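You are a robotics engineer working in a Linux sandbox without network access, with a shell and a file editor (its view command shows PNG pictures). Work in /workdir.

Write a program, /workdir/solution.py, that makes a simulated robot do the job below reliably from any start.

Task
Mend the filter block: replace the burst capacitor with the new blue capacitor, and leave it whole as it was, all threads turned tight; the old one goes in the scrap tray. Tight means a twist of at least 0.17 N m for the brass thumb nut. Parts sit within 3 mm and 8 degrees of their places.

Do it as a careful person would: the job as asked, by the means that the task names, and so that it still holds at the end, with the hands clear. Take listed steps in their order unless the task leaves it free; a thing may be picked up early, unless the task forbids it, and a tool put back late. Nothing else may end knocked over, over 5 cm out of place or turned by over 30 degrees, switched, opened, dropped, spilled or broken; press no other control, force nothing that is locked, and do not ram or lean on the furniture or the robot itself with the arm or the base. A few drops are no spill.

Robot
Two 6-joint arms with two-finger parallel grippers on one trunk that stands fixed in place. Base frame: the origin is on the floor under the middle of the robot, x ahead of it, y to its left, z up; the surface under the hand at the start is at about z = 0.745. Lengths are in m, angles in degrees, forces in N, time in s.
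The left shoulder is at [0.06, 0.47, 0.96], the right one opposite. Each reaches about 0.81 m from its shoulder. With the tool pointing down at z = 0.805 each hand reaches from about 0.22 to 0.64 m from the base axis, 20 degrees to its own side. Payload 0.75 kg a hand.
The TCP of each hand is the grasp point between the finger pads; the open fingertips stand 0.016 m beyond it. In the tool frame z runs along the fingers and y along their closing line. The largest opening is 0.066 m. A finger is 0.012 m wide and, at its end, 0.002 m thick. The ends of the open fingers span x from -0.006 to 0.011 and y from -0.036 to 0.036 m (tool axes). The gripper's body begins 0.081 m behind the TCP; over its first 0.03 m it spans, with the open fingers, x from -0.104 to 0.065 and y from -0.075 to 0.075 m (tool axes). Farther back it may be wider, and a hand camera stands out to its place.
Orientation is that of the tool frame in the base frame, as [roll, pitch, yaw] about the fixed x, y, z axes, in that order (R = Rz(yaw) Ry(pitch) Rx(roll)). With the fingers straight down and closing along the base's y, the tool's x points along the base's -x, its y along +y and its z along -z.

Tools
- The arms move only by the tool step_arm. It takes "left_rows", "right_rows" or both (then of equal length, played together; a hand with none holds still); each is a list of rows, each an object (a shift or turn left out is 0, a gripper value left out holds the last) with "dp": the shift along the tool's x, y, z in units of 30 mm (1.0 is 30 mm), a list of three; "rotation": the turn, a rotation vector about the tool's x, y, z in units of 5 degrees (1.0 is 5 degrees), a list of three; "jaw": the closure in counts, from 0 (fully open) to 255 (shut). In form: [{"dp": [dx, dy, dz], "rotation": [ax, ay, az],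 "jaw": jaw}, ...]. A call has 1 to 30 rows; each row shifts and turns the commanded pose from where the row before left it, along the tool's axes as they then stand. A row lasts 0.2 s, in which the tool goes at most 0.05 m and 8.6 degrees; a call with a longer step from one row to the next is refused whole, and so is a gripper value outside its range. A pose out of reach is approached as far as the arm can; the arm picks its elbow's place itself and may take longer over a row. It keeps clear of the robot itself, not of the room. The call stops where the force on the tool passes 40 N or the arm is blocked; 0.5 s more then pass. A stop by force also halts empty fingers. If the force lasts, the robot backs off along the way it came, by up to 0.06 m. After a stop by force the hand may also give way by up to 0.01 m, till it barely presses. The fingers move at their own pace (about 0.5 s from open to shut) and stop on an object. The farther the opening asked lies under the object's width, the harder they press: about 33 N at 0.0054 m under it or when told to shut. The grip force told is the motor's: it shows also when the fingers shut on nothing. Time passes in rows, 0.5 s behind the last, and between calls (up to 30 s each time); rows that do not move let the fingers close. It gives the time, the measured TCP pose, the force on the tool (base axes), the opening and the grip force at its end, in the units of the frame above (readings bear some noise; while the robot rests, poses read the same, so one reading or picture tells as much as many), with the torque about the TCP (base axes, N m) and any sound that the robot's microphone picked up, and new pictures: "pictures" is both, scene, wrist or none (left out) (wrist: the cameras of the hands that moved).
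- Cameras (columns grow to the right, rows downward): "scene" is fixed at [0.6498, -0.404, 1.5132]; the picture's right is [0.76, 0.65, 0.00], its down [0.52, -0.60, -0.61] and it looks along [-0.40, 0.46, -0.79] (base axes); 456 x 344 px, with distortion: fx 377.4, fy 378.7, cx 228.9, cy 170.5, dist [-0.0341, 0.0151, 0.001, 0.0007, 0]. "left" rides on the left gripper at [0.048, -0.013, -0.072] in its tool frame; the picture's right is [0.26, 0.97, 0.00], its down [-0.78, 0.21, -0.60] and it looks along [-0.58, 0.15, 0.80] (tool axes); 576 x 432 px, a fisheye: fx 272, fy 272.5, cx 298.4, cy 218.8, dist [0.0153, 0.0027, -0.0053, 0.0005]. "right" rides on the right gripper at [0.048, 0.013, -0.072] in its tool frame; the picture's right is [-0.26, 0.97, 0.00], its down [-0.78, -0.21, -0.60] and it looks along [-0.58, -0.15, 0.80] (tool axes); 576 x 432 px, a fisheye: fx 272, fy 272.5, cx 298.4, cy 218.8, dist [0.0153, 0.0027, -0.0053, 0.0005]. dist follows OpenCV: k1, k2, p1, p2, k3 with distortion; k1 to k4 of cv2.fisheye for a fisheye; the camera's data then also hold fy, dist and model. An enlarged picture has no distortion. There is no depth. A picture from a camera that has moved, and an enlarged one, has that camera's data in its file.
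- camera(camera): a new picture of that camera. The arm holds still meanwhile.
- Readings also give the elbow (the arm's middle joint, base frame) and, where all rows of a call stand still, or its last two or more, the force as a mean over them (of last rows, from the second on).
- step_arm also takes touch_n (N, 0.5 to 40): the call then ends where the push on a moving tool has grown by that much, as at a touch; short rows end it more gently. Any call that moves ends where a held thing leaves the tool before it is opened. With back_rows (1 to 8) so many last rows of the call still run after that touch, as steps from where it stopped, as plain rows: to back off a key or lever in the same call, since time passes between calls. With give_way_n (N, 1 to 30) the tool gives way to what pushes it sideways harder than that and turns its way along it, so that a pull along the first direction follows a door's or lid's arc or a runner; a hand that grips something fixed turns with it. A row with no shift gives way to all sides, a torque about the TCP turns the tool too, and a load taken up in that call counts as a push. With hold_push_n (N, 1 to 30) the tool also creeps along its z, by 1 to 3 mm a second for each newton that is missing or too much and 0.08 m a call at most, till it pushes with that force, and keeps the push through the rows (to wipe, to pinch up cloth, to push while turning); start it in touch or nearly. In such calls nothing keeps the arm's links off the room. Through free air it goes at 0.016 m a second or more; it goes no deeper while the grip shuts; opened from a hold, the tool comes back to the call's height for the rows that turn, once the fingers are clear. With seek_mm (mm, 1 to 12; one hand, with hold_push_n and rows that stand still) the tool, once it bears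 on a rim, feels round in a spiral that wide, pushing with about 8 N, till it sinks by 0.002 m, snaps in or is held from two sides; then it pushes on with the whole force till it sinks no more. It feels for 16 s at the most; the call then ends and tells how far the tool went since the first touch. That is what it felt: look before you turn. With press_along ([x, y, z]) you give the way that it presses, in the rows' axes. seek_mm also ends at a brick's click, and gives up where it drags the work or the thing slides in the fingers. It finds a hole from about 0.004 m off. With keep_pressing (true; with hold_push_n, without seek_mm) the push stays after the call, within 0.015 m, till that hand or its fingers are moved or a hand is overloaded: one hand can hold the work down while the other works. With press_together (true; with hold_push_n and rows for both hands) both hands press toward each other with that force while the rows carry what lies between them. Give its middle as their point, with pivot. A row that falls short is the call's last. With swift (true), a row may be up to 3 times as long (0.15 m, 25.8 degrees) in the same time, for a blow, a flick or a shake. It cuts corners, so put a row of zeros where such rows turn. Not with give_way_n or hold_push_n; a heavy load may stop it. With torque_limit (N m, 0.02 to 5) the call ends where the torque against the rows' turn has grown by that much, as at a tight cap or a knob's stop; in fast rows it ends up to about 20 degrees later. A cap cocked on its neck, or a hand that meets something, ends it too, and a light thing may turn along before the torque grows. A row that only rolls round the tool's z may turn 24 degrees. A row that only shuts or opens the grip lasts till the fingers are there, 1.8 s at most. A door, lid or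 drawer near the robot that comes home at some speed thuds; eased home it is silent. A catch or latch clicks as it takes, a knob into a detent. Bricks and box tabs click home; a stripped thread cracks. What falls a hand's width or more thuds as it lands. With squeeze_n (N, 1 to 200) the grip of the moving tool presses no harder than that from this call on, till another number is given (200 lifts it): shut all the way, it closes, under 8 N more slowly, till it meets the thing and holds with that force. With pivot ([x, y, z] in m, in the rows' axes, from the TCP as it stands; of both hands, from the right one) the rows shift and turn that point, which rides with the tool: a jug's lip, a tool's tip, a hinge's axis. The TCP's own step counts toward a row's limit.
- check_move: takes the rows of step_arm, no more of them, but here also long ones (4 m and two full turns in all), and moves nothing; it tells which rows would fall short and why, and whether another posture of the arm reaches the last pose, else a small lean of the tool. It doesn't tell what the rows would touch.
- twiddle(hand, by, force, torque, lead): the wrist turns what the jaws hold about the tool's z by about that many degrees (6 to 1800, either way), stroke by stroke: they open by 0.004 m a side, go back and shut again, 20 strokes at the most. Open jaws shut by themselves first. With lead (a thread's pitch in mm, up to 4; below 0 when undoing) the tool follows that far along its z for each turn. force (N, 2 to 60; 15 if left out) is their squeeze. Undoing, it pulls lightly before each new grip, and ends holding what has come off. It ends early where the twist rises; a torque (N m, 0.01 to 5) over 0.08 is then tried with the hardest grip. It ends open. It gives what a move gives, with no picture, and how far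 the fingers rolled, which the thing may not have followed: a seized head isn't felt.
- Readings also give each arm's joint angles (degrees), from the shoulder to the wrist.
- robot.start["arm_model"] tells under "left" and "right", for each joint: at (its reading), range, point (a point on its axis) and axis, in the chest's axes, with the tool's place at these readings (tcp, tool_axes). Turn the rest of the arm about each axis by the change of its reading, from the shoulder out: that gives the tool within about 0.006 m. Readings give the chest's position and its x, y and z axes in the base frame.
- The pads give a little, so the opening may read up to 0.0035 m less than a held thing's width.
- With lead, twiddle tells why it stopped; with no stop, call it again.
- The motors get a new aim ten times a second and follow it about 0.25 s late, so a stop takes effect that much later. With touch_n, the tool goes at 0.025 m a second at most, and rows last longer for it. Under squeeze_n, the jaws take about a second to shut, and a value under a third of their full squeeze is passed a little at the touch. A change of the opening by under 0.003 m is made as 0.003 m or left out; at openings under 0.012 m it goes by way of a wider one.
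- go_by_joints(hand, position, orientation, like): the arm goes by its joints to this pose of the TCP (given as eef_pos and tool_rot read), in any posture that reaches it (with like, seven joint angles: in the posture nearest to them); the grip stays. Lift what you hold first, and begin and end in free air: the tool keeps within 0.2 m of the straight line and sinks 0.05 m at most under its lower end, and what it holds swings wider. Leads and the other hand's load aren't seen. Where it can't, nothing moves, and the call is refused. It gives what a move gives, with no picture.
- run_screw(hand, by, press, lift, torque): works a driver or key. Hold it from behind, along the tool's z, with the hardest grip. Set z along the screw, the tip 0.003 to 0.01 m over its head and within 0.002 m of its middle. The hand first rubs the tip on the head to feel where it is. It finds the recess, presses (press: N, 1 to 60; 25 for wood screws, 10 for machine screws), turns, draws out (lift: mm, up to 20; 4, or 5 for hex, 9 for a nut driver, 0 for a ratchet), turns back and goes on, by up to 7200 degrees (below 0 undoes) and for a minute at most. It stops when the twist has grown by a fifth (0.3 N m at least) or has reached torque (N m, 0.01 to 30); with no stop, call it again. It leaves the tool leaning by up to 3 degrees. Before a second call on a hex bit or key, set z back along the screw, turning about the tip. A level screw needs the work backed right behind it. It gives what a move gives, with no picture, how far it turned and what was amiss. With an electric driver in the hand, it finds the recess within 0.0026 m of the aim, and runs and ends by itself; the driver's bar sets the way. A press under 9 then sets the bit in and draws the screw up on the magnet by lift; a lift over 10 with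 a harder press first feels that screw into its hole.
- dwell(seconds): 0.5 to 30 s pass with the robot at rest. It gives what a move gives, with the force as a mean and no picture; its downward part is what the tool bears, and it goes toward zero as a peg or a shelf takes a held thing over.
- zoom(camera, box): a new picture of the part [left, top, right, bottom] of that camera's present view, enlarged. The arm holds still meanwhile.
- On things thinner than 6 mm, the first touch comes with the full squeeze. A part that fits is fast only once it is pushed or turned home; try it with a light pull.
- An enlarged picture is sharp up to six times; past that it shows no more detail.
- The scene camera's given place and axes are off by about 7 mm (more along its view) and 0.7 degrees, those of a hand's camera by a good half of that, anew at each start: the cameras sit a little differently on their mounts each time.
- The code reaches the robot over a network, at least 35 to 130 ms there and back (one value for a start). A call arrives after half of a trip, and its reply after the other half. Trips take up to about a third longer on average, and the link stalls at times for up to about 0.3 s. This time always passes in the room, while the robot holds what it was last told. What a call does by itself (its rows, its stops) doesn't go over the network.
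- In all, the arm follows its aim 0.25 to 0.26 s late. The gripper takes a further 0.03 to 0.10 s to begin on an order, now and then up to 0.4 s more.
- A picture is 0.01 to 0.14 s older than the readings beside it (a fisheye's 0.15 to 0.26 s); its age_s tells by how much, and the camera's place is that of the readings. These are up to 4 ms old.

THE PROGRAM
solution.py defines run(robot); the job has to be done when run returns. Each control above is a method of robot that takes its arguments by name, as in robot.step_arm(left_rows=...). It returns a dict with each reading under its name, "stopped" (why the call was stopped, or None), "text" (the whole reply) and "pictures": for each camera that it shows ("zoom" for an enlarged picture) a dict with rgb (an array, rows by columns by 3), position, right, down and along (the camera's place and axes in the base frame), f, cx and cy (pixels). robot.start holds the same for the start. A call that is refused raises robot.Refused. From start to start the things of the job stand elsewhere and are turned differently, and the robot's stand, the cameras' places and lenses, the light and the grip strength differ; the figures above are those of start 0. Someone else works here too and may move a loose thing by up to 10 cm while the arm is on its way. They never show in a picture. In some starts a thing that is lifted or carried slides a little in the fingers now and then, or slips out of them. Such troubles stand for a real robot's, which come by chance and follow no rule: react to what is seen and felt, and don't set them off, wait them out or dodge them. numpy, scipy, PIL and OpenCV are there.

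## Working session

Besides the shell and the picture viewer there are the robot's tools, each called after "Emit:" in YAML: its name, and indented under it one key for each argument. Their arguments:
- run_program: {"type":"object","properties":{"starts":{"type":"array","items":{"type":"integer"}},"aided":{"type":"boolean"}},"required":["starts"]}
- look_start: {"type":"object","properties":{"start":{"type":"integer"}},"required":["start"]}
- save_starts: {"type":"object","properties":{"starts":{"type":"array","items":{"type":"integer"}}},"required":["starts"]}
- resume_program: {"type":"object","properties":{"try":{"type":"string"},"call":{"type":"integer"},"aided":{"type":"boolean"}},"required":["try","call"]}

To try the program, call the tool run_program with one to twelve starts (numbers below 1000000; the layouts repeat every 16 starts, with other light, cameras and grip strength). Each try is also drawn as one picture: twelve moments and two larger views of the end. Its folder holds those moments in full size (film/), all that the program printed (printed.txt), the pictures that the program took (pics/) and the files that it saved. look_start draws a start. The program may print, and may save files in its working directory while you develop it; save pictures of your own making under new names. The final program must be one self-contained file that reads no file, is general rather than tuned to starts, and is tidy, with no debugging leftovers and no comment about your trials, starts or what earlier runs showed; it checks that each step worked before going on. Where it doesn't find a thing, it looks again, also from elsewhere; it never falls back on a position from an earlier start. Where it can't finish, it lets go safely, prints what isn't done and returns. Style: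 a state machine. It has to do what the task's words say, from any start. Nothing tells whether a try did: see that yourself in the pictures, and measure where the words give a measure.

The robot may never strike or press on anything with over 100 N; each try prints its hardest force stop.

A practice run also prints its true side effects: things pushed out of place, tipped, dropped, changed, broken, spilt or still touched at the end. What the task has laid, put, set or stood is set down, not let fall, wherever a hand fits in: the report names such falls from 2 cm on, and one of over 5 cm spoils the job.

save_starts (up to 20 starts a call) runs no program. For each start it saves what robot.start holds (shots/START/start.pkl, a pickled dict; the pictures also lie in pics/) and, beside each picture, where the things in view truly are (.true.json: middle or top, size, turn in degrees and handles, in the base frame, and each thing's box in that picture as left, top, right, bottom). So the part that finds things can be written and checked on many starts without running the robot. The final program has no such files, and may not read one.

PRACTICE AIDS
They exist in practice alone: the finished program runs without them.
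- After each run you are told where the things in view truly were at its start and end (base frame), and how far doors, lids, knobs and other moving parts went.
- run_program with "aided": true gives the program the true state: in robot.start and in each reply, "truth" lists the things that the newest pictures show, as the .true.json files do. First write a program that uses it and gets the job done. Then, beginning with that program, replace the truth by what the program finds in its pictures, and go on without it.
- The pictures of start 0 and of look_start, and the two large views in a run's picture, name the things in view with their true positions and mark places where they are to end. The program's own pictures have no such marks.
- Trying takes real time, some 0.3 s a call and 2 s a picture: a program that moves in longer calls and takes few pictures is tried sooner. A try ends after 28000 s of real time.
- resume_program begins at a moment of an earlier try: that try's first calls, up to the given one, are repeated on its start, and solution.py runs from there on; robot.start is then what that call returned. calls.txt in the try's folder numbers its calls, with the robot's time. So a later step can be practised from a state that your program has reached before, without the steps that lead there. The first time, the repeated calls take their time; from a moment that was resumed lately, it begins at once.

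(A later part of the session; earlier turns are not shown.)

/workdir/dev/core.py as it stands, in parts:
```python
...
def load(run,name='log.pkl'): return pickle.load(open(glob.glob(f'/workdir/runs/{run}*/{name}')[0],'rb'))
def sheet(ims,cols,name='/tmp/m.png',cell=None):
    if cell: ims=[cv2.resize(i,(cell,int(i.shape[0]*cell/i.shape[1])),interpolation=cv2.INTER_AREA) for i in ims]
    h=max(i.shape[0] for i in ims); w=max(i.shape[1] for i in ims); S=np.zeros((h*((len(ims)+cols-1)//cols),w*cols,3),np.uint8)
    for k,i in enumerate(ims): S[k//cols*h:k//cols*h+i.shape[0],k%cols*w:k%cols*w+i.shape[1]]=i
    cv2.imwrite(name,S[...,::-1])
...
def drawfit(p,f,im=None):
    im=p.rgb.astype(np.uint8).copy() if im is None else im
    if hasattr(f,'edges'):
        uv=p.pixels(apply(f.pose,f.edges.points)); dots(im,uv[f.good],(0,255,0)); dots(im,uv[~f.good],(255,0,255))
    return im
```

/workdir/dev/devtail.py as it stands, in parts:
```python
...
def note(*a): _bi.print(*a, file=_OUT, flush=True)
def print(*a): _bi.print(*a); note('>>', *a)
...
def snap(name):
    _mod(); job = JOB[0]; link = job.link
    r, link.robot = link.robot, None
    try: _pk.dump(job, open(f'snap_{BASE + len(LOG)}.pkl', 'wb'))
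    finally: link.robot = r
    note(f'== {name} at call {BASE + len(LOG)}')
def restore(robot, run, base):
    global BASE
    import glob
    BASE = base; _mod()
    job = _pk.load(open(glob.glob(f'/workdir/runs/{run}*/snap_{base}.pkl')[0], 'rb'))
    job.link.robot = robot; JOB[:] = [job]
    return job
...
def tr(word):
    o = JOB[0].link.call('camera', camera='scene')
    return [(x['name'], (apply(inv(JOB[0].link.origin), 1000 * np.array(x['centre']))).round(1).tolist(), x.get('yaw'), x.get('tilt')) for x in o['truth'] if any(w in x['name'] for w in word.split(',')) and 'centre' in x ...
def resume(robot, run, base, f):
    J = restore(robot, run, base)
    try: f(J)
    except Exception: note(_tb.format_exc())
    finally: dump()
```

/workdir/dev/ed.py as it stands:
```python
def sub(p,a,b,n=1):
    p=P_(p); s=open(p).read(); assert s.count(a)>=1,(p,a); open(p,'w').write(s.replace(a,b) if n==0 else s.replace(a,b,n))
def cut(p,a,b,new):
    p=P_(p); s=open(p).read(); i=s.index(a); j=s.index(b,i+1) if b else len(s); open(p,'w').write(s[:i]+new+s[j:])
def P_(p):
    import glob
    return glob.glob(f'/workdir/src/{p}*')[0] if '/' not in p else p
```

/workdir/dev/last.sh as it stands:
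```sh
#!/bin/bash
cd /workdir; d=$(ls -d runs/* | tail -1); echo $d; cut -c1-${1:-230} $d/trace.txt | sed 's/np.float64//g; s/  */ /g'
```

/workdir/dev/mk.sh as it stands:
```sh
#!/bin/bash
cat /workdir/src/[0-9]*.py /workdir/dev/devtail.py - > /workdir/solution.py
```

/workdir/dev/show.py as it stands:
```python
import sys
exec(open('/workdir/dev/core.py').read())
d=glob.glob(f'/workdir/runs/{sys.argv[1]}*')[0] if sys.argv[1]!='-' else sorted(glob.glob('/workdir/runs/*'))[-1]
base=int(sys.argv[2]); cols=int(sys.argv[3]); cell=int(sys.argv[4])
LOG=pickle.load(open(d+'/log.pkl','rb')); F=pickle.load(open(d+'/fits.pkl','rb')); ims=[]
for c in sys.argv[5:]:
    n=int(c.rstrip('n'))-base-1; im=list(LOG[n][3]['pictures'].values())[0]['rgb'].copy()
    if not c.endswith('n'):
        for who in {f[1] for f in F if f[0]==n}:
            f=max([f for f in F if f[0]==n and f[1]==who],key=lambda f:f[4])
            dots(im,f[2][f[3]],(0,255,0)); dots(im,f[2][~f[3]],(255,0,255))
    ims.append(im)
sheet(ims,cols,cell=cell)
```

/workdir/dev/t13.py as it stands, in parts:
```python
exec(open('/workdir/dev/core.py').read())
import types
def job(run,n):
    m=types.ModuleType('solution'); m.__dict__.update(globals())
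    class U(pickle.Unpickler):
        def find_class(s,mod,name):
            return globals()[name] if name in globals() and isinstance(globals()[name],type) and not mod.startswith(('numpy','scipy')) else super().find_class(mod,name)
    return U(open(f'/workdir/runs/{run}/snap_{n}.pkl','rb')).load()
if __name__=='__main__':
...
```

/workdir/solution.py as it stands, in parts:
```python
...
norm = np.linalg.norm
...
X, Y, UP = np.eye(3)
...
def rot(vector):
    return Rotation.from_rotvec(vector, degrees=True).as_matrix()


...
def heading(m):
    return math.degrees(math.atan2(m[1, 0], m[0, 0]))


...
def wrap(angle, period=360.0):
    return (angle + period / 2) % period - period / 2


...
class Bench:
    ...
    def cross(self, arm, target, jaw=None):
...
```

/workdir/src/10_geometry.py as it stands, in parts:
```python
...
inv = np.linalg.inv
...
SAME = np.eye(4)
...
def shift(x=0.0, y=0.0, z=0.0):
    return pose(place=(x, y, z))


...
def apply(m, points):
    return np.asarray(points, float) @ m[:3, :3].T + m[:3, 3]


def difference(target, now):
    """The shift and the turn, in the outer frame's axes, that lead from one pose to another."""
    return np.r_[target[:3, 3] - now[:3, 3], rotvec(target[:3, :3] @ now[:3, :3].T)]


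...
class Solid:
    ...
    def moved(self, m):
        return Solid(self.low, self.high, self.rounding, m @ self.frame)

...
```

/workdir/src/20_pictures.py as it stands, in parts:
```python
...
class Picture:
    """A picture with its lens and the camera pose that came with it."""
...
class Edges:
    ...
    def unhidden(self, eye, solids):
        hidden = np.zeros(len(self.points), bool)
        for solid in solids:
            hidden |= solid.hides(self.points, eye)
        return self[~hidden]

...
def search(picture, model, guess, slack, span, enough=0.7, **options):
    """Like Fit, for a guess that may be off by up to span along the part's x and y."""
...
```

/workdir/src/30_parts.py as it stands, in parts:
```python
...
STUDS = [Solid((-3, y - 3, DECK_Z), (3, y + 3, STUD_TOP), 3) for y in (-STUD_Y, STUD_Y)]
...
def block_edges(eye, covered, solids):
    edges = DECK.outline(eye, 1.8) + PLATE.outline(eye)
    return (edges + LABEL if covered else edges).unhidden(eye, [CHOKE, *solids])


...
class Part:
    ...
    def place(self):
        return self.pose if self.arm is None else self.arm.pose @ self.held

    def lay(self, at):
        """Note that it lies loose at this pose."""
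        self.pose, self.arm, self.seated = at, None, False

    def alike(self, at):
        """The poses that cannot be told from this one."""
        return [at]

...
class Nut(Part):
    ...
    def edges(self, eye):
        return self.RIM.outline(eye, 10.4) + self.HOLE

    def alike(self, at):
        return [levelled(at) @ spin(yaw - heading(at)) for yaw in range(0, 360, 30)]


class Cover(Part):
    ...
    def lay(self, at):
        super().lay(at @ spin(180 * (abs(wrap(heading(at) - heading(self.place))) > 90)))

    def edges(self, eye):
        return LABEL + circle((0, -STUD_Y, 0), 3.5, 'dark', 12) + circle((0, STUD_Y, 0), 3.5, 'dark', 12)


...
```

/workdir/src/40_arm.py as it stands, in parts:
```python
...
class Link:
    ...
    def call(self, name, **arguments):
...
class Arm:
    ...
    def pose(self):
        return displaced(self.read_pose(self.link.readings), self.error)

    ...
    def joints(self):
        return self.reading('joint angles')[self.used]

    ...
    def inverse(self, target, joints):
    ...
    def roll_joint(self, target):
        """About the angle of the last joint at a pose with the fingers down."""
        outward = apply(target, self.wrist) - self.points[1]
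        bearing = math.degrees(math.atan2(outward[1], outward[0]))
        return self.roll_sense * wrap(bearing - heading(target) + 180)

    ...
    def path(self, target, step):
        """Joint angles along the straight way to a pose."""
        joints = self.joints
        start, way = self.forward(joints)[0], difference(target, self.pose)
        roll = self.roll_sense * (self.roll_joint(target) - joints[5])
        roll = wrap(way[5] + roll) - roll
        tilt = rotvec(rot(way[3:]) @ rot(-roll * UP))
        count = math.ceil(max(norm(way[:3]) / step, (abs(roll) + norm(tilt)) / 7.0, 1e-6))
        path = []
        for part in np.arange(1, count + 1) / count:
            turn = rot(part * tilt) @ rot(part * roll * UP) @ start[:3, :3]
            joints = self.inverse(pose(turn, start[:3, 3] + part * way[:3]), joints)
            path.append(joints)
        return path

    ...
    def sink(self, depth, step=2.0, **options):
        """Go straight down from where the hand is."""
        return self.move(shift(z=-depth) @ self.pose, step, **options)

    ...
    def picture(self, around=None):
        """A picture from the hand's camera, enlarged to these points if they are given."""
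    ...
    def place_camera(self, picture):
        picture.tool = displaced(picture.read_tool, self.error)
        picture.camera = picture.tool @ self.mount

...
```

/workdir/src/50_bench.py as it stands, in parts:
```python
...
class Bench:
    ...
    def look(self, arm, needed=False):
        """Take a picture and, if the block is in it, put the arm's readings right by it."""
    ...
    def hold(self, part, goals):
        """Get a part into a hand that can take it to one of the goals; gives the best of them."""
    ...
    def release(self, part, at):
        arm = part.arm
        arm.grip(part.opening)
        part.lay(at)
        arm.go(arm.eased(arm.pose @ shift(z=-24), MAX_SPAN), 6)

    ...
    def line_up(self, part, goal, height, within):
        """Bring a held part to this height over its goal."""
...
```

View /tmp/m.png

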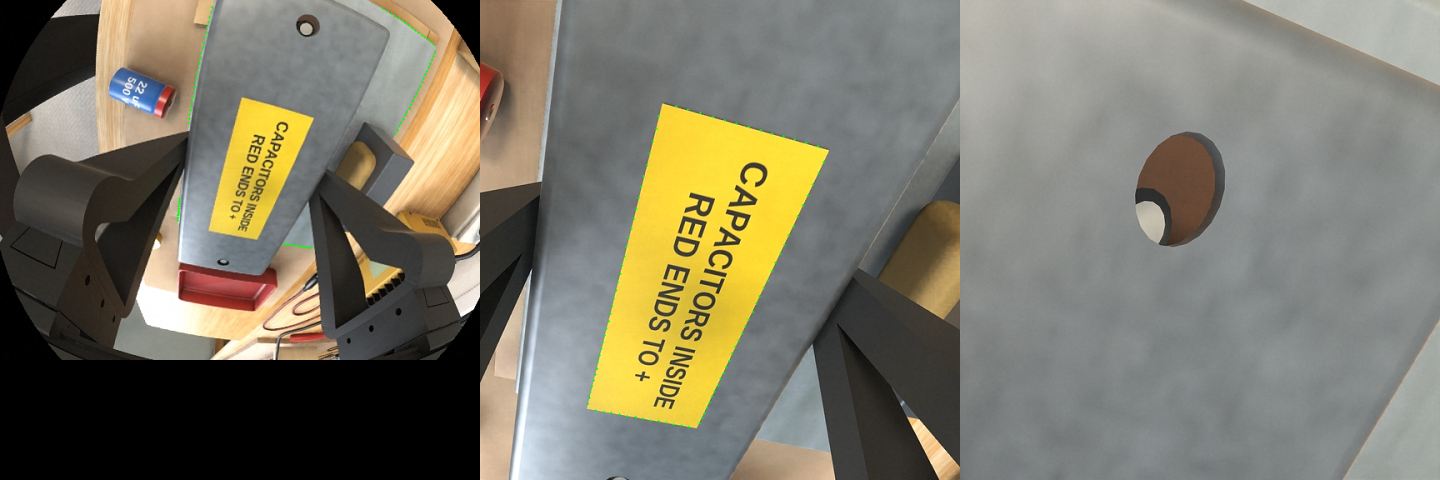

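```bash
cd /workdir; cat dev/core.py; python3 - <<'E'
import pickle
L=pickle.load(open('runs/016_start1/log.pkl','rb'))
print([(i+1,l[0],list(l[3].get('pictures',{}).keys())) for i,l in enumerate(L) if l[0] in('camera','zoom')][-8:])
E
sed -n 150,158p runs/016_start1/calls.txt | cut -c1-150; ls runs/016_start1/pics | tail -30 | tr '\n' ' '
```

```text
import glob, pickle, sys
exec(''.join(open(f).read() for f in sorted(glob.glob('/workdir/src/[0-9]*.py'))))
np.set_printoptions(precision=2, suppress=True, linewidth=170)
def load(run,name='log.pkl'): return pickle.load(open(glob.glob(f'/workdir/runs/{run}*/{name}')[0],'rb'))
def sheet(ims,cols,name='/tmp/m.png',cell=None):
    if cell: ims=[cv2.resize(i,(cell,int(i.shape[0]*cell/i.shape[1])),interpolation=cv2.INTER_AREA) for i in ims]
    h=max(i.shape[0] for i in ims); w=max(i.shape[1] for i in ims); S=np.zeros((h*((len(ims)+cols-1)//cols),w*cols,3),np.uint8)
    for k,i in enumerate(ims): S[k//cols*h:k//cols*h+i.shape[0],k%cols*w:k%cols*w+i.shape[1]]=i
    cv2.imwrite(name,S[...,::-1])
def dots(im,pts,col,r=1):
    for u in pts: cv2.circle(im,tuple(int(v) for v in np.round(u).clip(-1e4,1e4)),r,col,-1)
def drawfit(p,f,im=None):
    im=p.rgb.astype(np.uint8).copy() if im is None else im
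    if hasattr(f,'edges'):
        uv=p.pixels(apply(f.pose,f.edges.points)); dots(im,uv[f.good],(0,255,0)); dots(im,uv[~f.good],(255,0,255))
    return im
[(145, 'zoom', ['zoom']), (152, 'camera', ['left']), (154, 'camera', ['left']), (156, 'camera', ['left']), (169, 'camera', ['left']), (170, 'zoom', ['zoom']), (178, 'camera', ['left']), (179, 'zoom', ['zoom'])]
150 257.3 s step_arm
151 261.1 s step_arm
152 261.1 s camera
153 262.9 s step_arm
154 262.9 s camera
155 264.2 s step_arm
156 264.2 s camera
157 265.2 s step_arm
158 266.2 s step_arm
094_left.json 094_left.png 098_left.json 098_left.png 151_left.json 151_left.png 152_zoom.json 152_zoom.png 160_left.json 160_left.png 162_left.json 162_left.png 176_left.json 176_left.png 177_zoom.json 177_zoom.png 185_left.json 185_left.png 187_left.json 187_left.png 189_left.json 189_left.png 204_left.json 204_left.png 205_zoom.json 205_zoom.png 214_left.json 214_left.png 215_zoom.json 215_zoom.png 
```

```bash
cd /workdir; sed -i "s|^d=glob.glob(f'/workdir/runs/{sys.argv\[1\]}\*')\[0\]|d=sorted(glob.glob(f'/workdir/runs/{sys.argv[1]}*'),key=len)[0]|" dev/show.py; sed -i "s|glob.glob(f'/workdir/runs/{run}\*/snap_{base}.pkl')\[0\]|sorted(glob.glob(f'/workdir/runs/{run}*/snap_{base}.pkl'), key=len)[0]|" dev/devtail.py; sed -i "s|glob.glob(f'/workdir/runs/{run}\*/{name}')\[0\]|sorted(glob.glob(f'/workdir/runs/{run}*/{name}'),key=len)[0]|" dev/core.py; python3 dev/show.py 016_start1 0 2 576 152n 154n 156n 170n
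```

```text
(no output)
```

View /tmp/m.png

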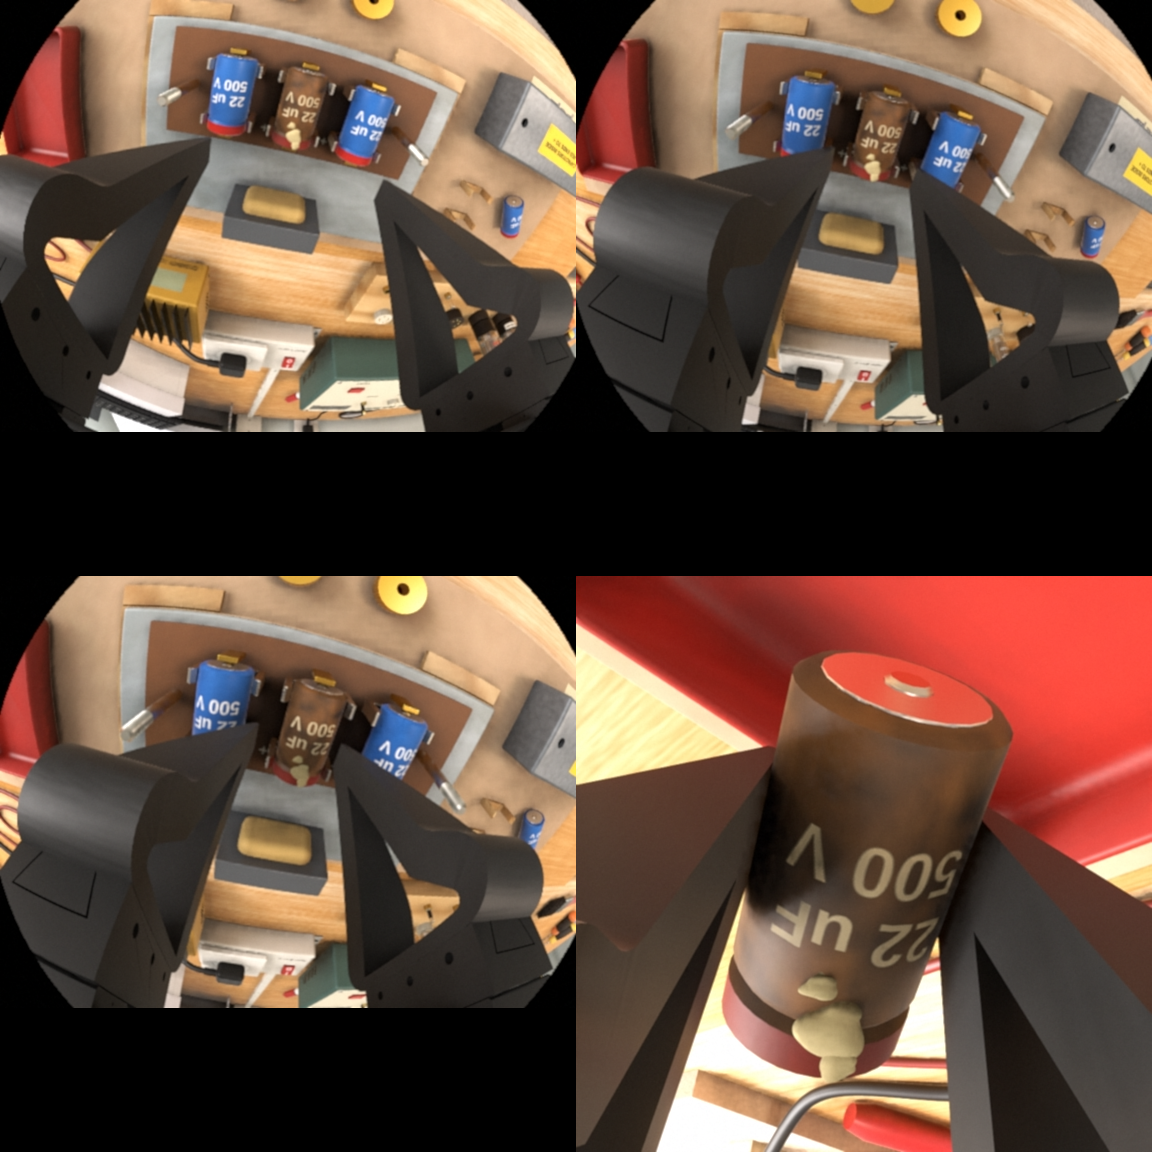

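```bash
cd /workdir; dev/mk.sh <<'E'
def exp(J):
    c = J.new
    J.old.lay(J.tray.pose @ shift(z=11))
    goal = J.hold(c, c.alike(J.slot))
    J.line_up(c, goal, 24, 0.8)
    a = c.arm
    snap('lined')
    note(tr('blue cap,block'))
    a.picture(apply(SAME, [(-30,-30,-21),(30,30,-21),(-30,30,0),(30,-30,0)]))
    a.sink(40, 1.5, touch_n=4)
    note('touch', c.place[:3, 3], tr('blue cap,block'))
    a.picture(apply(SAME, [(-30,-30,-21),(30,30,-21),(-30,30,0),(30,-30,0)]))
    for f in (8, 14, 20):
        o = J.link.call('step_arm', **{a.name + '_rows': [{'dp': [0, 0, 0]}] * 10}, hold_push_n=f)
        note(o['text'].split('chest axes')[1][50:600])
        note('push', f, c.place[:3, 3], tr('blue cap,block'))
    a.lead[:] = 0
    J.release(c, J.slot)
    J.look(a)
    note(tr('blue cap,block'))
def run(robot): resume(robot, '016_start1', 183, exp)
E
```

```text
(no output)
```

Emit:
resume_program:
  try: "016_start1"
  call: 183
  aided: true

```text
start 1: the program ran to its end; ended at 305 s after 1 calls; force stops 0; side effects: none; picture: runs/025_start1/film.png
truly, at the start (base frame, m): grey filter cover middle [0.475, 0.13, 0.8], turned -90.0 degrees; blue capacitor middle [0.514, 0.366, 0.768], turned -54.0 degrees; brass thumb nut middle [0.475, 0.194, 0.823], turned -90.0 degrees; brass thumb nut middle [0.475, 0.066, 0.823], turned -90.0 degrees; scrap tray top [0.498, -0.095, 0.761], turned -90.0 degrees; scrap tray middle [0.498, -0.095, 0.769], turned -90.0 degrees; filter block middle [0.503, 0.13, 0.793], turned -90.0 degrees; filter board middle [0.488, 0.13, 0.761], turned -90.0 degrees; speaker plug middle [0.628, -0.07, 0.752], turned -177.0 degrees; blackened fuse middle [0.637, 0.315, 0.779], turned -90.0 degrees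; glass fuse middle [0.637, 0.36, 0.779], turned -90.0 degrees; dummy load middle [0.708, 0.01, 0.781], turned -90.0 degrees; spare preamp valve middle [0.685, 0.345, 0.798], turned -90.0 degrees; speaker lead middle [0.674, -0.215, 0.748]; spare rectifier valve middle [0.68, 0.46, 0.815], turned -90.0 degrees; valve rack middle [0.665, 0.4, 0.756], turned -90.0 degrees
truly, at the end (base frame, m): grey filter cover middle [0.428, 0.349, 0.775], turned -90.0 degrees; blue capacitor middle [0.474, 0.168, 0.797], turned -90.0 degrees; blue capacitor middle [0.514, 0.366, 0.768], turned -54.0 degrees; blue capacitor middle [0.474, 0.092, 0.797], turned -90.0 degrees; brass thumb nut middle [0.398, 0.157, 0.762], turned 173.0 degrees; brass thumb nut middle [0.4, 0.107, 0.762], turned 173.0 degrees; burst capacitor middle [0.509, -0.106, 0.783], turned 50.0 degrees; scrap tray top [0.498, -0.095, 0.761], turned -90.0 degrees; scrap tray middle [0.498, -0.095, 0.769], turned -90.0 degrees; speaker plug middle [0.628, -0.07, 0.752], turned -177.0 degrees; filter block middle [0.502, 0.13, 0.793], turned -90.0 degrees; filter board middle [0.488, 0.13, 0.761], turned -90.0 degrees; dummy load middle [0.708, 0.01, 0.781], turned -90.0 degrees; speaker lead middle [0.674, -0.215, 0.748]; amplifier cord middle [0.761, -0.228, 0.768]; amplifier plug middle [0.805, 0.122, 0.793], turned -90.0 degrees
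truly, parts that move: test button slides from 0 (shut) to 2 (open) mm: -0 at the start, -0 to -0 on the way, -0 at the end; valve type knob turns from -50 (shut) to 100 (open) degrees: -0 at the start, -0 to -0 on the way, -0 at the end; bench outlet switch turns from -12 (shut) to 12 (open) degrees: -12 at the start, -12 to -12 on the way, -12 at the end
```

```bash
cd /workdir; dev/last.sh 260
```

```text
runs/025_start1
 #184 t=305 l play/cross n=1 p=[ -17.5 -198.4 49.1] tilt=[ 27.5 -15.8] j=-148 sp=578 F=[-0.2, 0.5, -2.0] tw=-0.01 gap=31.7 
Traceback (most recent call last):
 File "solution.py", line 1381, in resume
 try: f(J)
 ~^^^
 File "solution.py", line 1387, in exp
 goal = J.hold(c, c.alike(J.slot))
 File "solution.py", line 1081, in hold
 if part.arm is not None or self.pick(part, goals):
 ~~~~~~~~~^^^^^^^^^^^^^
 File "solution.py", line 1023, in pick
 tool = self.close_in(arm, part, inv(part.pose) @ tool)
 File "solution.py", line 1040, in close_in
 self.travel(arm, arm.eased(part.pose @ grip @ shift(z=-height), MAX_SPAN), part.opening)
 ~~~~~~~~~~~^^^^^^^^^^^^^^^^^^^^^^^^^^^^^^^^^^^^^^^^^^^^^^^^^^^^^^^^^^^^^^^^^^^^^^^^^^^^^
 File "solution.py", line 997, in travel
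 self.cross(arm, target, jaw)
 ~~~~~~~~~~^^^^^^^^^^^^^^^^^^
 File "solution.py", line 1006, in cross
 arm.go(arm.eased(shift(z=height - end[2, 3]) @ end), step)
 ~~~~~~^^^^^^^^^^^^^^^^^^^^^^^^^^^^^^^^^^^^^^^^^^^^^^^^^^^^
 File "solution.py", line 754, in go
 stopped = self.move(target, step, **options)
 File "solution.py", line 750, in move
 return self.play(self.path(target, step), **options)
 ~~~~~~~~~^^^^^^^^^^^^^^
 File "solution.py", line 744, in path
 joints = self.inverse(pose(turn, start[:3, 3] + part * way[:3]), joints)
 File "solution.py", line 686, in inverse
 raise Trouble(f'the {self.name} hand cannot reach its goal')
<run_path>.Trouble: the left hand cannot reach its goal
```

```bash
cd /workdir; python3 - <<'E'
exec(open('/workdir/dev/ed.py').read())
cut('40',"        roll = self.roll_sense * (self.roll_joint(target) - joints[5])\n","            joints = self.inverse(pose(turn",'''        end = rot(way[3:]) @ start[:3, :3]
        axis = np.cross(start[:3, 2], end[:, 2])
        tilt = axis * math.degrees(math.atan2(norm(axis), start[:3, 2] @ end[:, 2])) / (norm(axis) + 1e-12)
        wound = self.roll_sense * (self.roll_joint(target) - joints[5])
        roll = wound + wrap(heading(start[:3, :3].T @ rot(-tilt) @ end) - wound)
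        count = math.ceil(max(norm(way[:3]) / step, (abs(roll) + norm(tilt)) / 7.0, 1e-6))
        path = []
        for part in np.arange(1, count + 1) / count:
            turn = rot(part * tilt) @ start[:3, :3] @ rot(part * roll * UP)
''')
E
sed -n '/^def exp/,$p' solution.py > /tmp/exp.py; dev/mk.sh < /tmp/exp.py; grep -n "def path" -A22 src/40_arm.py
```

```text
144:    def path(self, target, step):
145-        """Joint angles along the straight way to a pose."""
146-        joints = self.joints
147-        start, way = self.forward(joints)[0], difference(target, self.pose)
148-        end = rot(way[3:]) @ start[:3, :3]
149-        axis = np.cross(start[:3, 2], end[:, 2])
150-        tilt = axis * math.degrees(math.atan2(norm(axis), start[:3, 2] @ end[:, 2])) / (norm(axis) + 1e-12)
151-        wound = self.roll_sense * (self.roll_joint(target) - joints[5])
152-        roll = wound + wrap(heading(start[:3, :3].T @ rot(-tilt) @ end) - wound)
153-        count = math.ceil(max(norm(way[:3]) / step, (abs(roll) + norm(tilt)) / 7.0, 1e-6))
154-        path = []
155-        for part in np.arange(1, count + 1) / count:
156-            turn = rot(part * tilt) @ start[:3, :3] @ rot(part * roll * UP)
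157-            joints = self.inverse(pose(turn, start[:3, 3] + part * way[:3]), joints)
158-            path.append(joints)
159-        return path
160-
161-    def move(self, target, step=30.0, **options):
162-        """Go straight to a pose; gives the reason if the move was stopped."""
163-        return self.play(self.path(target, step), **options)
164-
165-    def go(self, target, step=30.0, **options):
166-        """Go straight to a pose through free air."""
```

Emit:
resume_program:
  try: "016_start1"
  call: 183
  aided: true

```text
start 1: the program ran to its end; ended at 359 s after 47 calls; force stops 0; side effects: none; picture: runs/026_start1/film.png
truly, at the start (base frame, m): grey filter cover middle [0.475, 0.13, 0.8], turned -90.0 degrees; blue capacitor middle [0.514, 0.366, 0.768], turned -54.0 degrees; brass thumb nut middle [0.475, 0.194, 0.823], turned -90.0 degrees; brass thumb nut middle [0.475, 0.066, 0.823], turned -90.0 degrees; scrap tray top [0.498, -0.095, 0.761], turned -90.0 degrees; scrap tray middle [0.498, -0.095, 0.769], turned -90.0 degrees; filter block middle [0.503, 0.13, 0.793], turned -90.0 degrees; filter board middle [0.488, 0.13, 0.761], turned -90.0 degrees; speaker plug middle [0.628, -0.07, 0.752], turned -177.0 degrees; blackened fuse middle [0.637, 0.315, 0.779], turned -90.0 degrees; glass fuse middle [0.637, 0.36, 0.779], turned -90.0 degrees; dummy load middle [0.708, 0.01, 0.781], turned -90.0 degrees; spare preamp valve middle [0.685, 0.345, 0.798], turned -90.0 degrees; speaker lead middle [0.674, -0.215, 0.748]; spare rectifier valve middle [0.68, 0.46, 0.815], turned -90.0 degrees; valve rack middle [0.665, 0.4, 0.756], turned -90.0 degrees
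truly, at the end (base frame, m): grey filter cover middle [0.429, 0.348, 0.775], turned -90.0 degrees; blue capacitor middle [0.474, 0.167, 0.797], turned -90.0 degrees; blue capacitor middle [0.477, 0.127, 0.803], turned -108.0 degrees; blue capacitor middle [0.474, 0.091, 0.797], turned -90.0 degrees; brass thumb nut middle [0.398, 0.157, 0.762], turned 173.0 degrees; brass thumb nut middle [0.4, 0.107, 0.762], turned 173.0 degrees; burst capacitor middle [0.51, -0.106, 0.783], turned 50.0 degrees; scrap tray top [0.498, -0.095, 0.761], turned -90.0 degrees; filter block middle [0.502, 0.129, 0.793], turned -90.0 degrees; filter board middle [0.488, 0.13, 0.761], turned -90.0 degrees; scrap tray middle [0.498, -0.095, 0.769], turned -90.0 degrees; blackened fuse middle [0.637, 0.315, 0.779], turned -90.0 degrees; dummy load middle [0.708, 0.01, 0.781], turned -90.0 degrees; speaker plug middle [0.628, -0.07, 0.752], turned -177.0 degrees; glass fuse middle [0.637, 0.36, 0.779], turned -90.0 degrees; amplifier plug middle [0.805, 0.122, 0.793], turned -90.0 degrees
```

```bash
cd /workdir; dev/last.sh 260
```

```text
runs/026_start1
 #184 t=305 l play/cross n=1 p=[ -17.6 -198.3 49.5] tilt=[ 27.5 -15.8] j=-148 sp=578 F=[-0.2, 0.5, -1.9] tw=-0.01 gap=31.7 
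 #185 t=312 l play/cross n=30 p=[ 24.3 125.1 54.9] tilt=[ 7.6 -5.6] j=-3 sp=472 F=[1.9, -1.5, -1.5] tw=-0.06 gap=31.7 
 #186 t=314 l play/cross n=10 p=[ 35.9 233.9 50. ] tilt=[-0.1 -1.8] j=46 sp=475 F=[-3.1, 0.5, -0.6] tw=-0.01 gap=31.7 
 #187 t=316 l play/cross n=4 p=[ 42.6 236.1 11.3] tilt=[0.4 0. ] j=48 sp=473 F=[0.5, 0.9, 0.9] tw=-0.01 gap=31.7 
 look #188 no fit spread inf err [ 9.07 6.96 0.78 -1.23 -0.15 3.09]
 recognise new capacitor True share 0.79 of 1 [ 40.24 238.46 -48.79] yaw 36 lean 0.5 [([-8.0, 35.0, -21.0], -90.0, 0), ([32.0, 233.0, -50.0], -54.0, 9), ([-8.0, -41.0, -21.0], -90.0, 0)]
 #189 t=317 l play/cross n=3 p=[ 40.9 237.7 -13.4] tilt=[0.8 0.2] j=48 sp=467 F=[-0.3, -0.9, 0.9] tw=0.04 gap=31.7 
 look #190 no fit spread inf err [ 9.07 6.96 0.78 -1.23 -0.15 3.09]
 recognise new capacitor True share 0.71 of 1 [ 40.13 238.93 -48.91] yaw 35 lean 0.7 [([-8.0, 35.0, -21.0], -90.0, 0), ([32.0, 233.0, -50.0], -54.0, 9), ([-8.0, -41.0, -21.0], -90.0, 0)]
 #191 t=318 l play/enclose n=3 p=[ 39.8 240.7 -19.9] tilt=[0.3 0.9] j=48 sp=467 F=[-0.9, -0.7, 1.1] tw=0.01 gap=31.7 
 #192 t=320 l play/enclose n=3 p=[ 40.8 240.5 -21.1] tilt=[0.6 1. ] j=48 sp=467 F=[1.8, 0.3, 1.1] tw=-0.01 gap=31.7 
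 #193 t=322 l play/enclose n=7 {'touch_n': 8} p=[ 43.7 238.5 -34.3] tilt=[1.2 0.4] j=47 sp=467 F=[1.1, 0.0, 1.0] tw=0.03 gap=31.7 
 #194 t=323 l play/enclose n=3 {'touch_n': 8} p=[ 40.2 240.2 -39.4] tilt=[0.1 0.4] j=47 sp=466 F=[-0.9, -0.2, 0.5] tw=0.01 gap=31.7 
 #195 t=324 l play/enclose n=3 p=[ 40.8 240.9 -40.4] tilt=[0.3 0.3] j=47 sp=466 F=[-0.9, -0.2, 2.3] tw=-0.03 gap=31.7 
 #196 t=325 l play/enclose n=3 p=[ 40.4 240.8 -39.5] tilt=[-0. 0.3] j=47 sp=467 F=[-3.1, -0.4, 0.3] tw=-0.02 gap=31.7 
 #197 t=326 l grip/take n=1 {'squeeze_n': 200} p=[ 40.8 240.7 -39.4] tilt=[0. 0.2] j=47 sp=467 F=[-2.3, 0.5, 0.2] tw=0.02 gap=20.5 
 #198 t=329 l play/lift n=12 p=[ 40.6 241. -9.3] tilt=[0.3 0.2] j=46 sp=468 F=[0.7, 0.5, -1.5] tw=0.04 gap=20.5 
 #199 t=330 l play/cross n=4 p=[ 40.1 241.2 50.6] tilt=[0.3 0.2] j=46 sp=477 F=[-0.5, -0.9, -2.4] tw=0.02 gap=20.5 
 #200 t=334 l play/cross n=14 p=[ 0.7 2.6 50.3] tilt=[0.8 0.8] j=38 sp=550 F=[-4.5, 4.0, -0.7] tw=0.02 gap=20.5 
 #201 t=335 l play/cross n=4 p=[ 3.6 -2.8 22.8] tilt=[ 0.5 -0.2] j=37 sp=550 F=[0.4, -1.8, 0.9] tw=0.02 gap=20.5 
 look #202 share 0.77 of 1 spread 1.23 err [ 9.17 7.77 0.75 -1.41 -0.12 3.13]
 regard #203 new capacitor True share 0.64 of 1 held [1.98 0.03 8.33] change [ 0.56 0.03 -1.03 0. -0.67 0.05] place [ 1.83 -2.06 14.4 ] [([-8.0, 35.0, -21.0], -90.0, 0), ([-5.0, -9.0, 12.0], -90.0, 8), ([-8.0, -41.0, -21.0], -90.0, 0)]
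 #204 t=337 l play/line_up n=3 p=[ 1.7 0.9 10.4] tilt=[-0.4 0.3] j=37 sp=549 F=[-1.1, 0.9, -0.1] tw=-0.04 gap=20.5 
 #205 t=338 l play/line_up n=3 p=[1.8 1. 8.8] tilt=[-0.4 0.3] j=38 sp=548 F=[0.7, -0.6, -0.2] tw=-0.05 gap=20.5 
 #206 t=339 l play/line_up n=3 p=[1. 1.6 9.4] tilt=[-0.7 0.6] j=38 sp=549 F=[-3.1, 2.5, -0.3] tw=0.03 gap=20.5 
 #207 t=340 l play/line_up n=3 p=[ 2.3 -0.8 13.7] tilt=[-0.8 0.2] j=37 sp=551 F=[-5.3, 4.3, 0.7] tw=0.05 gap=20.5 
 #208 t=342 l play/line_up n=3 p=[ 3.8 -2. 12.1] tilt=[-0.2 -0.2] j=37 sp=551 F=[1.7, -1.0, 0.6] tw=0.04 gap=20.5 
 look #209 share 0.77 of 1 spread 1.18 err [ 9.22 7.92 0.99 -1.52 -0.05 3.1 ]
 regard #210 new capacitor True share 0.74 of 1 held [ 2. -0.04 8.27] change [ 0.02 -0.06 -0.06 -0.01 0. 0.16] place [ 1.85 -1.98 4.13] [([-8.0, 35.0, -21.0], -90.0, 0), ([-5.0, -9.0, 2.0], -89.0, 8), ([-8.0, -41.0, -21.0], -90.0, 0)]
 #211 t=343 l play/line_up n=3 p=[1. 1.8 9.8] tilt=[-1.1 0.6] j=37 sp=550 F=[-1.2, 0.4, 0.7] tw=0.01 gap=20.5 
 #212 t=344 l play/line_up n=3 p=[1.2 0.5 9.7] tilt=[-1. 0.1] j=37 sp=549 F=[-2.1, 1.8, -0.2] tw=-0.02 gap=20.5 
 #213 t=345 l play/line_up n=3 p=[2.8 0.1 9.4] tilt=[-0.6 -0. ] j=37 sp=550 F=[-1.2, 0.6, 0.2] tw=0.01 gap=20.5 
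 look #214 share 0.78 of 1 spread 1.15 err [ 9.11 7.76 0.75 -1.49 -0.1 3.08]
 regard #215 new capacitor True share 0.72 of 1 held [ 2.05 -0.08 8.11] change [ 0.05 -0.04 -0.16 -0.01 -0.01 0.13] place [ 0.55 -0.12 1.06] [([-8.0, 35.0, -21.0], -90.0, 0), ([-6.0, -7.0, -1.0], -89.0, 8), ([-8.0, -41.0, -21.0], -90.0, 0)]
== lined at call 215
[('blue capacitor', [-8.2, 35.5, -21.0], -90.0, 0), ('blue capacitor', [-6.2, -6.5, -1.0], -89.0, 8), ('blue capacitor', [-8.3, -40.5, -21.0], -90.0, 0), ('filter block', [19.8, -2.5, -25.0], -90.0, 0)]
 #218 t=348 l play/ n=27 {'touch_n': 4} p=[ 4.2 -1.1 3.6] tilt=[-0.2 -0.3] j=37 sp=549 F=[-1.6, 1.1, 0.5] tw=-0.01 gap=20.5 stopped in row 10 (left hand): the force on the tool changed by as much as was asked; the commanded pose now lies on the row's line, a
touch [ 2.1 -1.26 -4.46] [('blue capacitor', [-8.2, 35.5, -21.0], -90.0, 0), ('blue capacitor', [-4.2, -8.5, -7.0], -89.0, 8), ('blue capacitor', [-8.3, -40.5, -21.0], -90.0, 0), ('filter block', [19.8, -2.5, -25.0], -90.0, 0)]
 #221 t=351 l exp/ n=10 {'hold_push_n': 8} p=[ 6.4 -2.7 2.8] tilt=[ 0.4 -0.7] j=37 sp=549 F=[-1.0, 1.2, 10.6] tw=-0.03 gap=20.5 
0.0, 1.0]]
push 8 [ 4.39 -2.92 -5.28] [('blue capacitor', [-8.2, 35.5, -21.0], -90.0, 0), ('blue capacitor', [-2.2, -9.5, -7.0], -89.0, 8), ('blue capacitor', [-8.3, -40.5, -21.0], -90.0, 0), ('filter block', [19.8, -2.5, -25.0], -90.0, 0)]
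 #223 t=354 l exp/ n=10 {'hold_push_n': 14} p=[ 6.6 -2.8 2.8] tilt=[ 0.5 -0.8] j=37 sp=549 F=[-3.3, 2.8, 14.6] tw=-0.05 gap=20.5 
0.0, 1.0]]
push 14 [ 4.6 -3.04 -5.28] [('blue capacitor', [-8.2, 35.5, -21.0], -90.0, 0), ('blue capacitor', [-2.2, -9.5, -7.0], -90.0, 8), ('blue capacitor', [-8.3, -40.5, -21.0], -90.0, 0), ('filter block', [19.8, -2.5, -25.0], -90.0, 0)]
 #225 t=356 l exp/ n=10 {'hold_push_n': 20} p=[ 7.3 -2.8 2.5] tilt=[ 0.7 -0.9] j=37 sp=549 F=[-6.4, 6.1, 20.3] tw=-0.03 gap=20.5 
05, 0.0001, 1.0]]
push 20 [ 5.33 -3.05 -5.59] [('blue capacitor', [-8.2, 34.5, -21.0], -90.0, 0), ('blue capacitor', [-2.2, -10.5, -7.0], -90.0, 9), ('blue capacitor', [-8.3, -41.5, -21.0], -90.0, 0), ('filter block', [19.8, -3.5, -25.0], -90.0, 0)]
 #227 t=357 l grip/release n=1 p=[ 8.5 -3.1 -8.9] tilt=[ 0.8 -0.9] j=37 sp=548 F=[-0.9, 2.2, 7.3] tw=-0.03 gap=31.4 
 #228 t=359 l play/release n=5 p=[4.3 0.9 0.2] tilt=[-0.4 -0.1] j=37 sp=549 F=[0.8, -1.0, -2.5] tw=0.01 gap=31.7 
 look #229 share 0.77 of 1 spread 1.01 err [ 8.65 7.88 0.25 -1.47 -0.34 3.04]
[('blue capacitor', [-8.2, 34.5, -21.0], -90.0, 0), ('blue capacitor', [-5.2, -5.5, -15.0], -108.0, 36), ('blue capacitor', [-8.3, -41.5, -21.0], -90.0, 2), ('filter block', [19.8, -3.5, -25.0], -90.0, 0)]
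```

```bash
cd /workdir; python3 dev/show.py - 183 2 720 214 215 217 220
```

```text
(no output)
```

View /tmp/m.png

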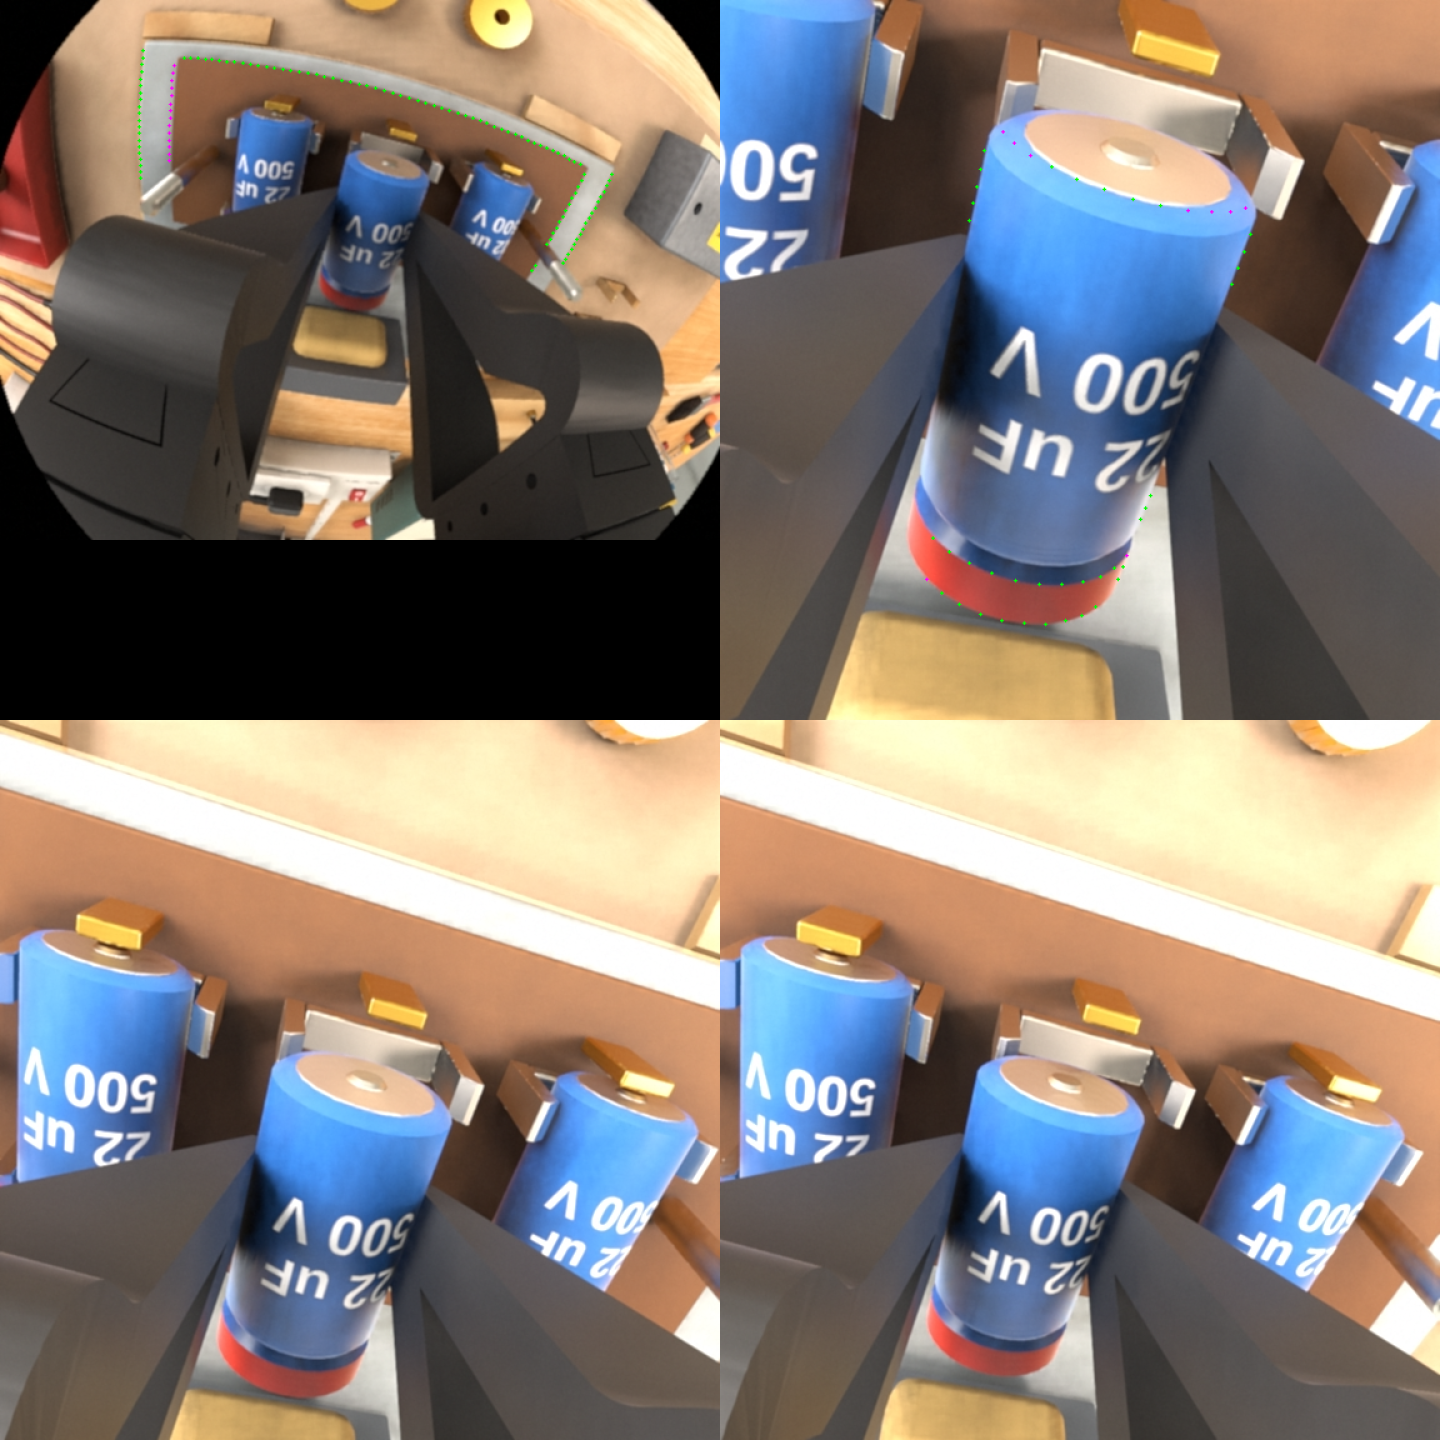

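```bash
cd /workdir; cat dev/t13.py | head -20; cat > dev/t19.py <<'E'
exec(open('/workdir/dev/core.py').read())
import types
def job(run,n):
    m=types.ModuleType('<run_path>'); m.__dict__.update(globals()); sys.modules['<run_path>']=m
    return load(run,f'snap_{n}.pkl')
J=job('026',215); L=load('026'); a=J.arms[0]
d=L[214-183-1][3]
p=Picture(d['pictures']['left'],J.link.origin); p.read_tool=p.camera@inv(a.told_mount); p.gap=20.5
solids=J.solids()+STUDS
def caps(eye):
    e=None
    for y in (-38,38):
        m=shift(0,y,-21); c=J.fitted[0].edges(apply(inv(m),eye)).moved(m)
        c=c[(abs(c.points[:,0])<13)]
        e=c if e is None else e+c
    return e
ims=[]
for name,model in (('plain',lambda eye: block_edges(eye,False,solids)),('caps',lambda eye: block_edges(eye,False,solids)+caps(eye).unhidden(eye,[s.moved(J.new.place) for s in J.new.solids]))):
  for err in ([9.04,3.5,.46,.33,-.15,3.25],[9.11,7.76,.75,-1.49,-.1,3.08]):
   for tilt in (1.5,0.2):
    a.error=np.array(err); a.place_camera(p)
    f=search(p,model,SAME,(4,4,3,tilt,tilt,1.5),10,pivot=p.tool[:3,3])
    e=difference(inv(f.pose)@p.tool,p.read_tool)
    print(name,tilt,'share %.2f'%f.share,e,f.spread,(inv(f.pose)@p.tool@J.new.held)[:3,3])
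    ims.append(drawfit(p,f)[20:260,90:520])
sheet([ims[1],ims[4]],1,cell=1200)
E
python3 dev/t19.py
```

```text
exec(open('/workdir/dev/core.py').read())
import types
def job(run,n):
    m=types.ModuleType('solution'); m.__dict__.update(globals())
    class U(pickle.Unpickler):
        def find_class(s,mod,name):
            return globals()[name] if name in globals() and isinstance(globals()[name],type) and not mod.startswith(('numpy','scipy')) else super().find_class(mod,name)
    return U(open(f'/workdir/runs/{run}/snap_{n}.pkl','rb')).load()
if __name__=='__main__':
  for run in sys.argv[1:]:
    d=f'/workdir/runs/{run}'
    LOG=pickle.load(open(d+'/log.pkl','rb')); J=job(run,0)
    for a in J.arms:
        a.error[:]=0
        cmd=None; q=np.array(J.link.start[f'{a.name}_joint angles'])[a.used]; rows=[]
        cmd=a.forward(q)[0]; qc=q.copy(); e0=np.zeros(6); valid=True
        for i,(n,_,k,o) in enumerate(LOG):
            R=k.get(a.name+'_rows')
            if not R: continue
            for r in R:
plain 1.5 share 0.77 [ 9.18  1.64 -0.12  1.26 -0.17  3.3 ] [0.45 0.9  0.31 0.44 0.57 0.1 ] [ 0.43 -5.85  0.42]
plain 0.2 share 0.77 [ 9.14  3.64  0.28  0.35 -0.15  3.23] [0.17 0.45 0.21 0.19 0.19 0.1 ] [ 0.4  -3.97  0.81]
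plain 1.5 share 0.78 [ 9.1   7.74  0.75 -1.48 -0.1   3.08] [0.43 1.15 0.2  0.54 0.54 0.1 ] [ 0.36 -0.13  1.28]
plain 0.2 share 0.78 [ 9.1   7.76  0.75 -1.49 -0.1   3.08] [0.17 0.42 0.17 0.19 0.19 0.1 ] [ 0.36 -0.1   1.27]
caps 1.5 share 0.76 [ 9.15  4.4   0.38  0.02 -0.12  3.2 ] [0.46 0.19 0.21 0.13 0.58 0.1 ] [ 0.4  -3.26  0.91]
caps 0.2 share 0.70 [ 9.15  4.13  0.31  0.18 -0.14  3.21] [0.17 0.19 0.18 0.11 0.19 0.1 ] [ 0.4  -3.51  0.84]
caps 1.5 share 0.76 [ 9.1   4.51  0.44 -0.04 -0.17  3.19] [0.46 0.19 0.22 0.13 0.59 0.1 ] [ 0.37 -3.15  0.97]
caps 0.2 share 0.49 [ 8.94  6.2   2.55 -1.47 -0.11  3.08] [0.17 0.24 0.3  0.19 0.19 0.1 ] [ 0.2  -1.67  3.08]
```

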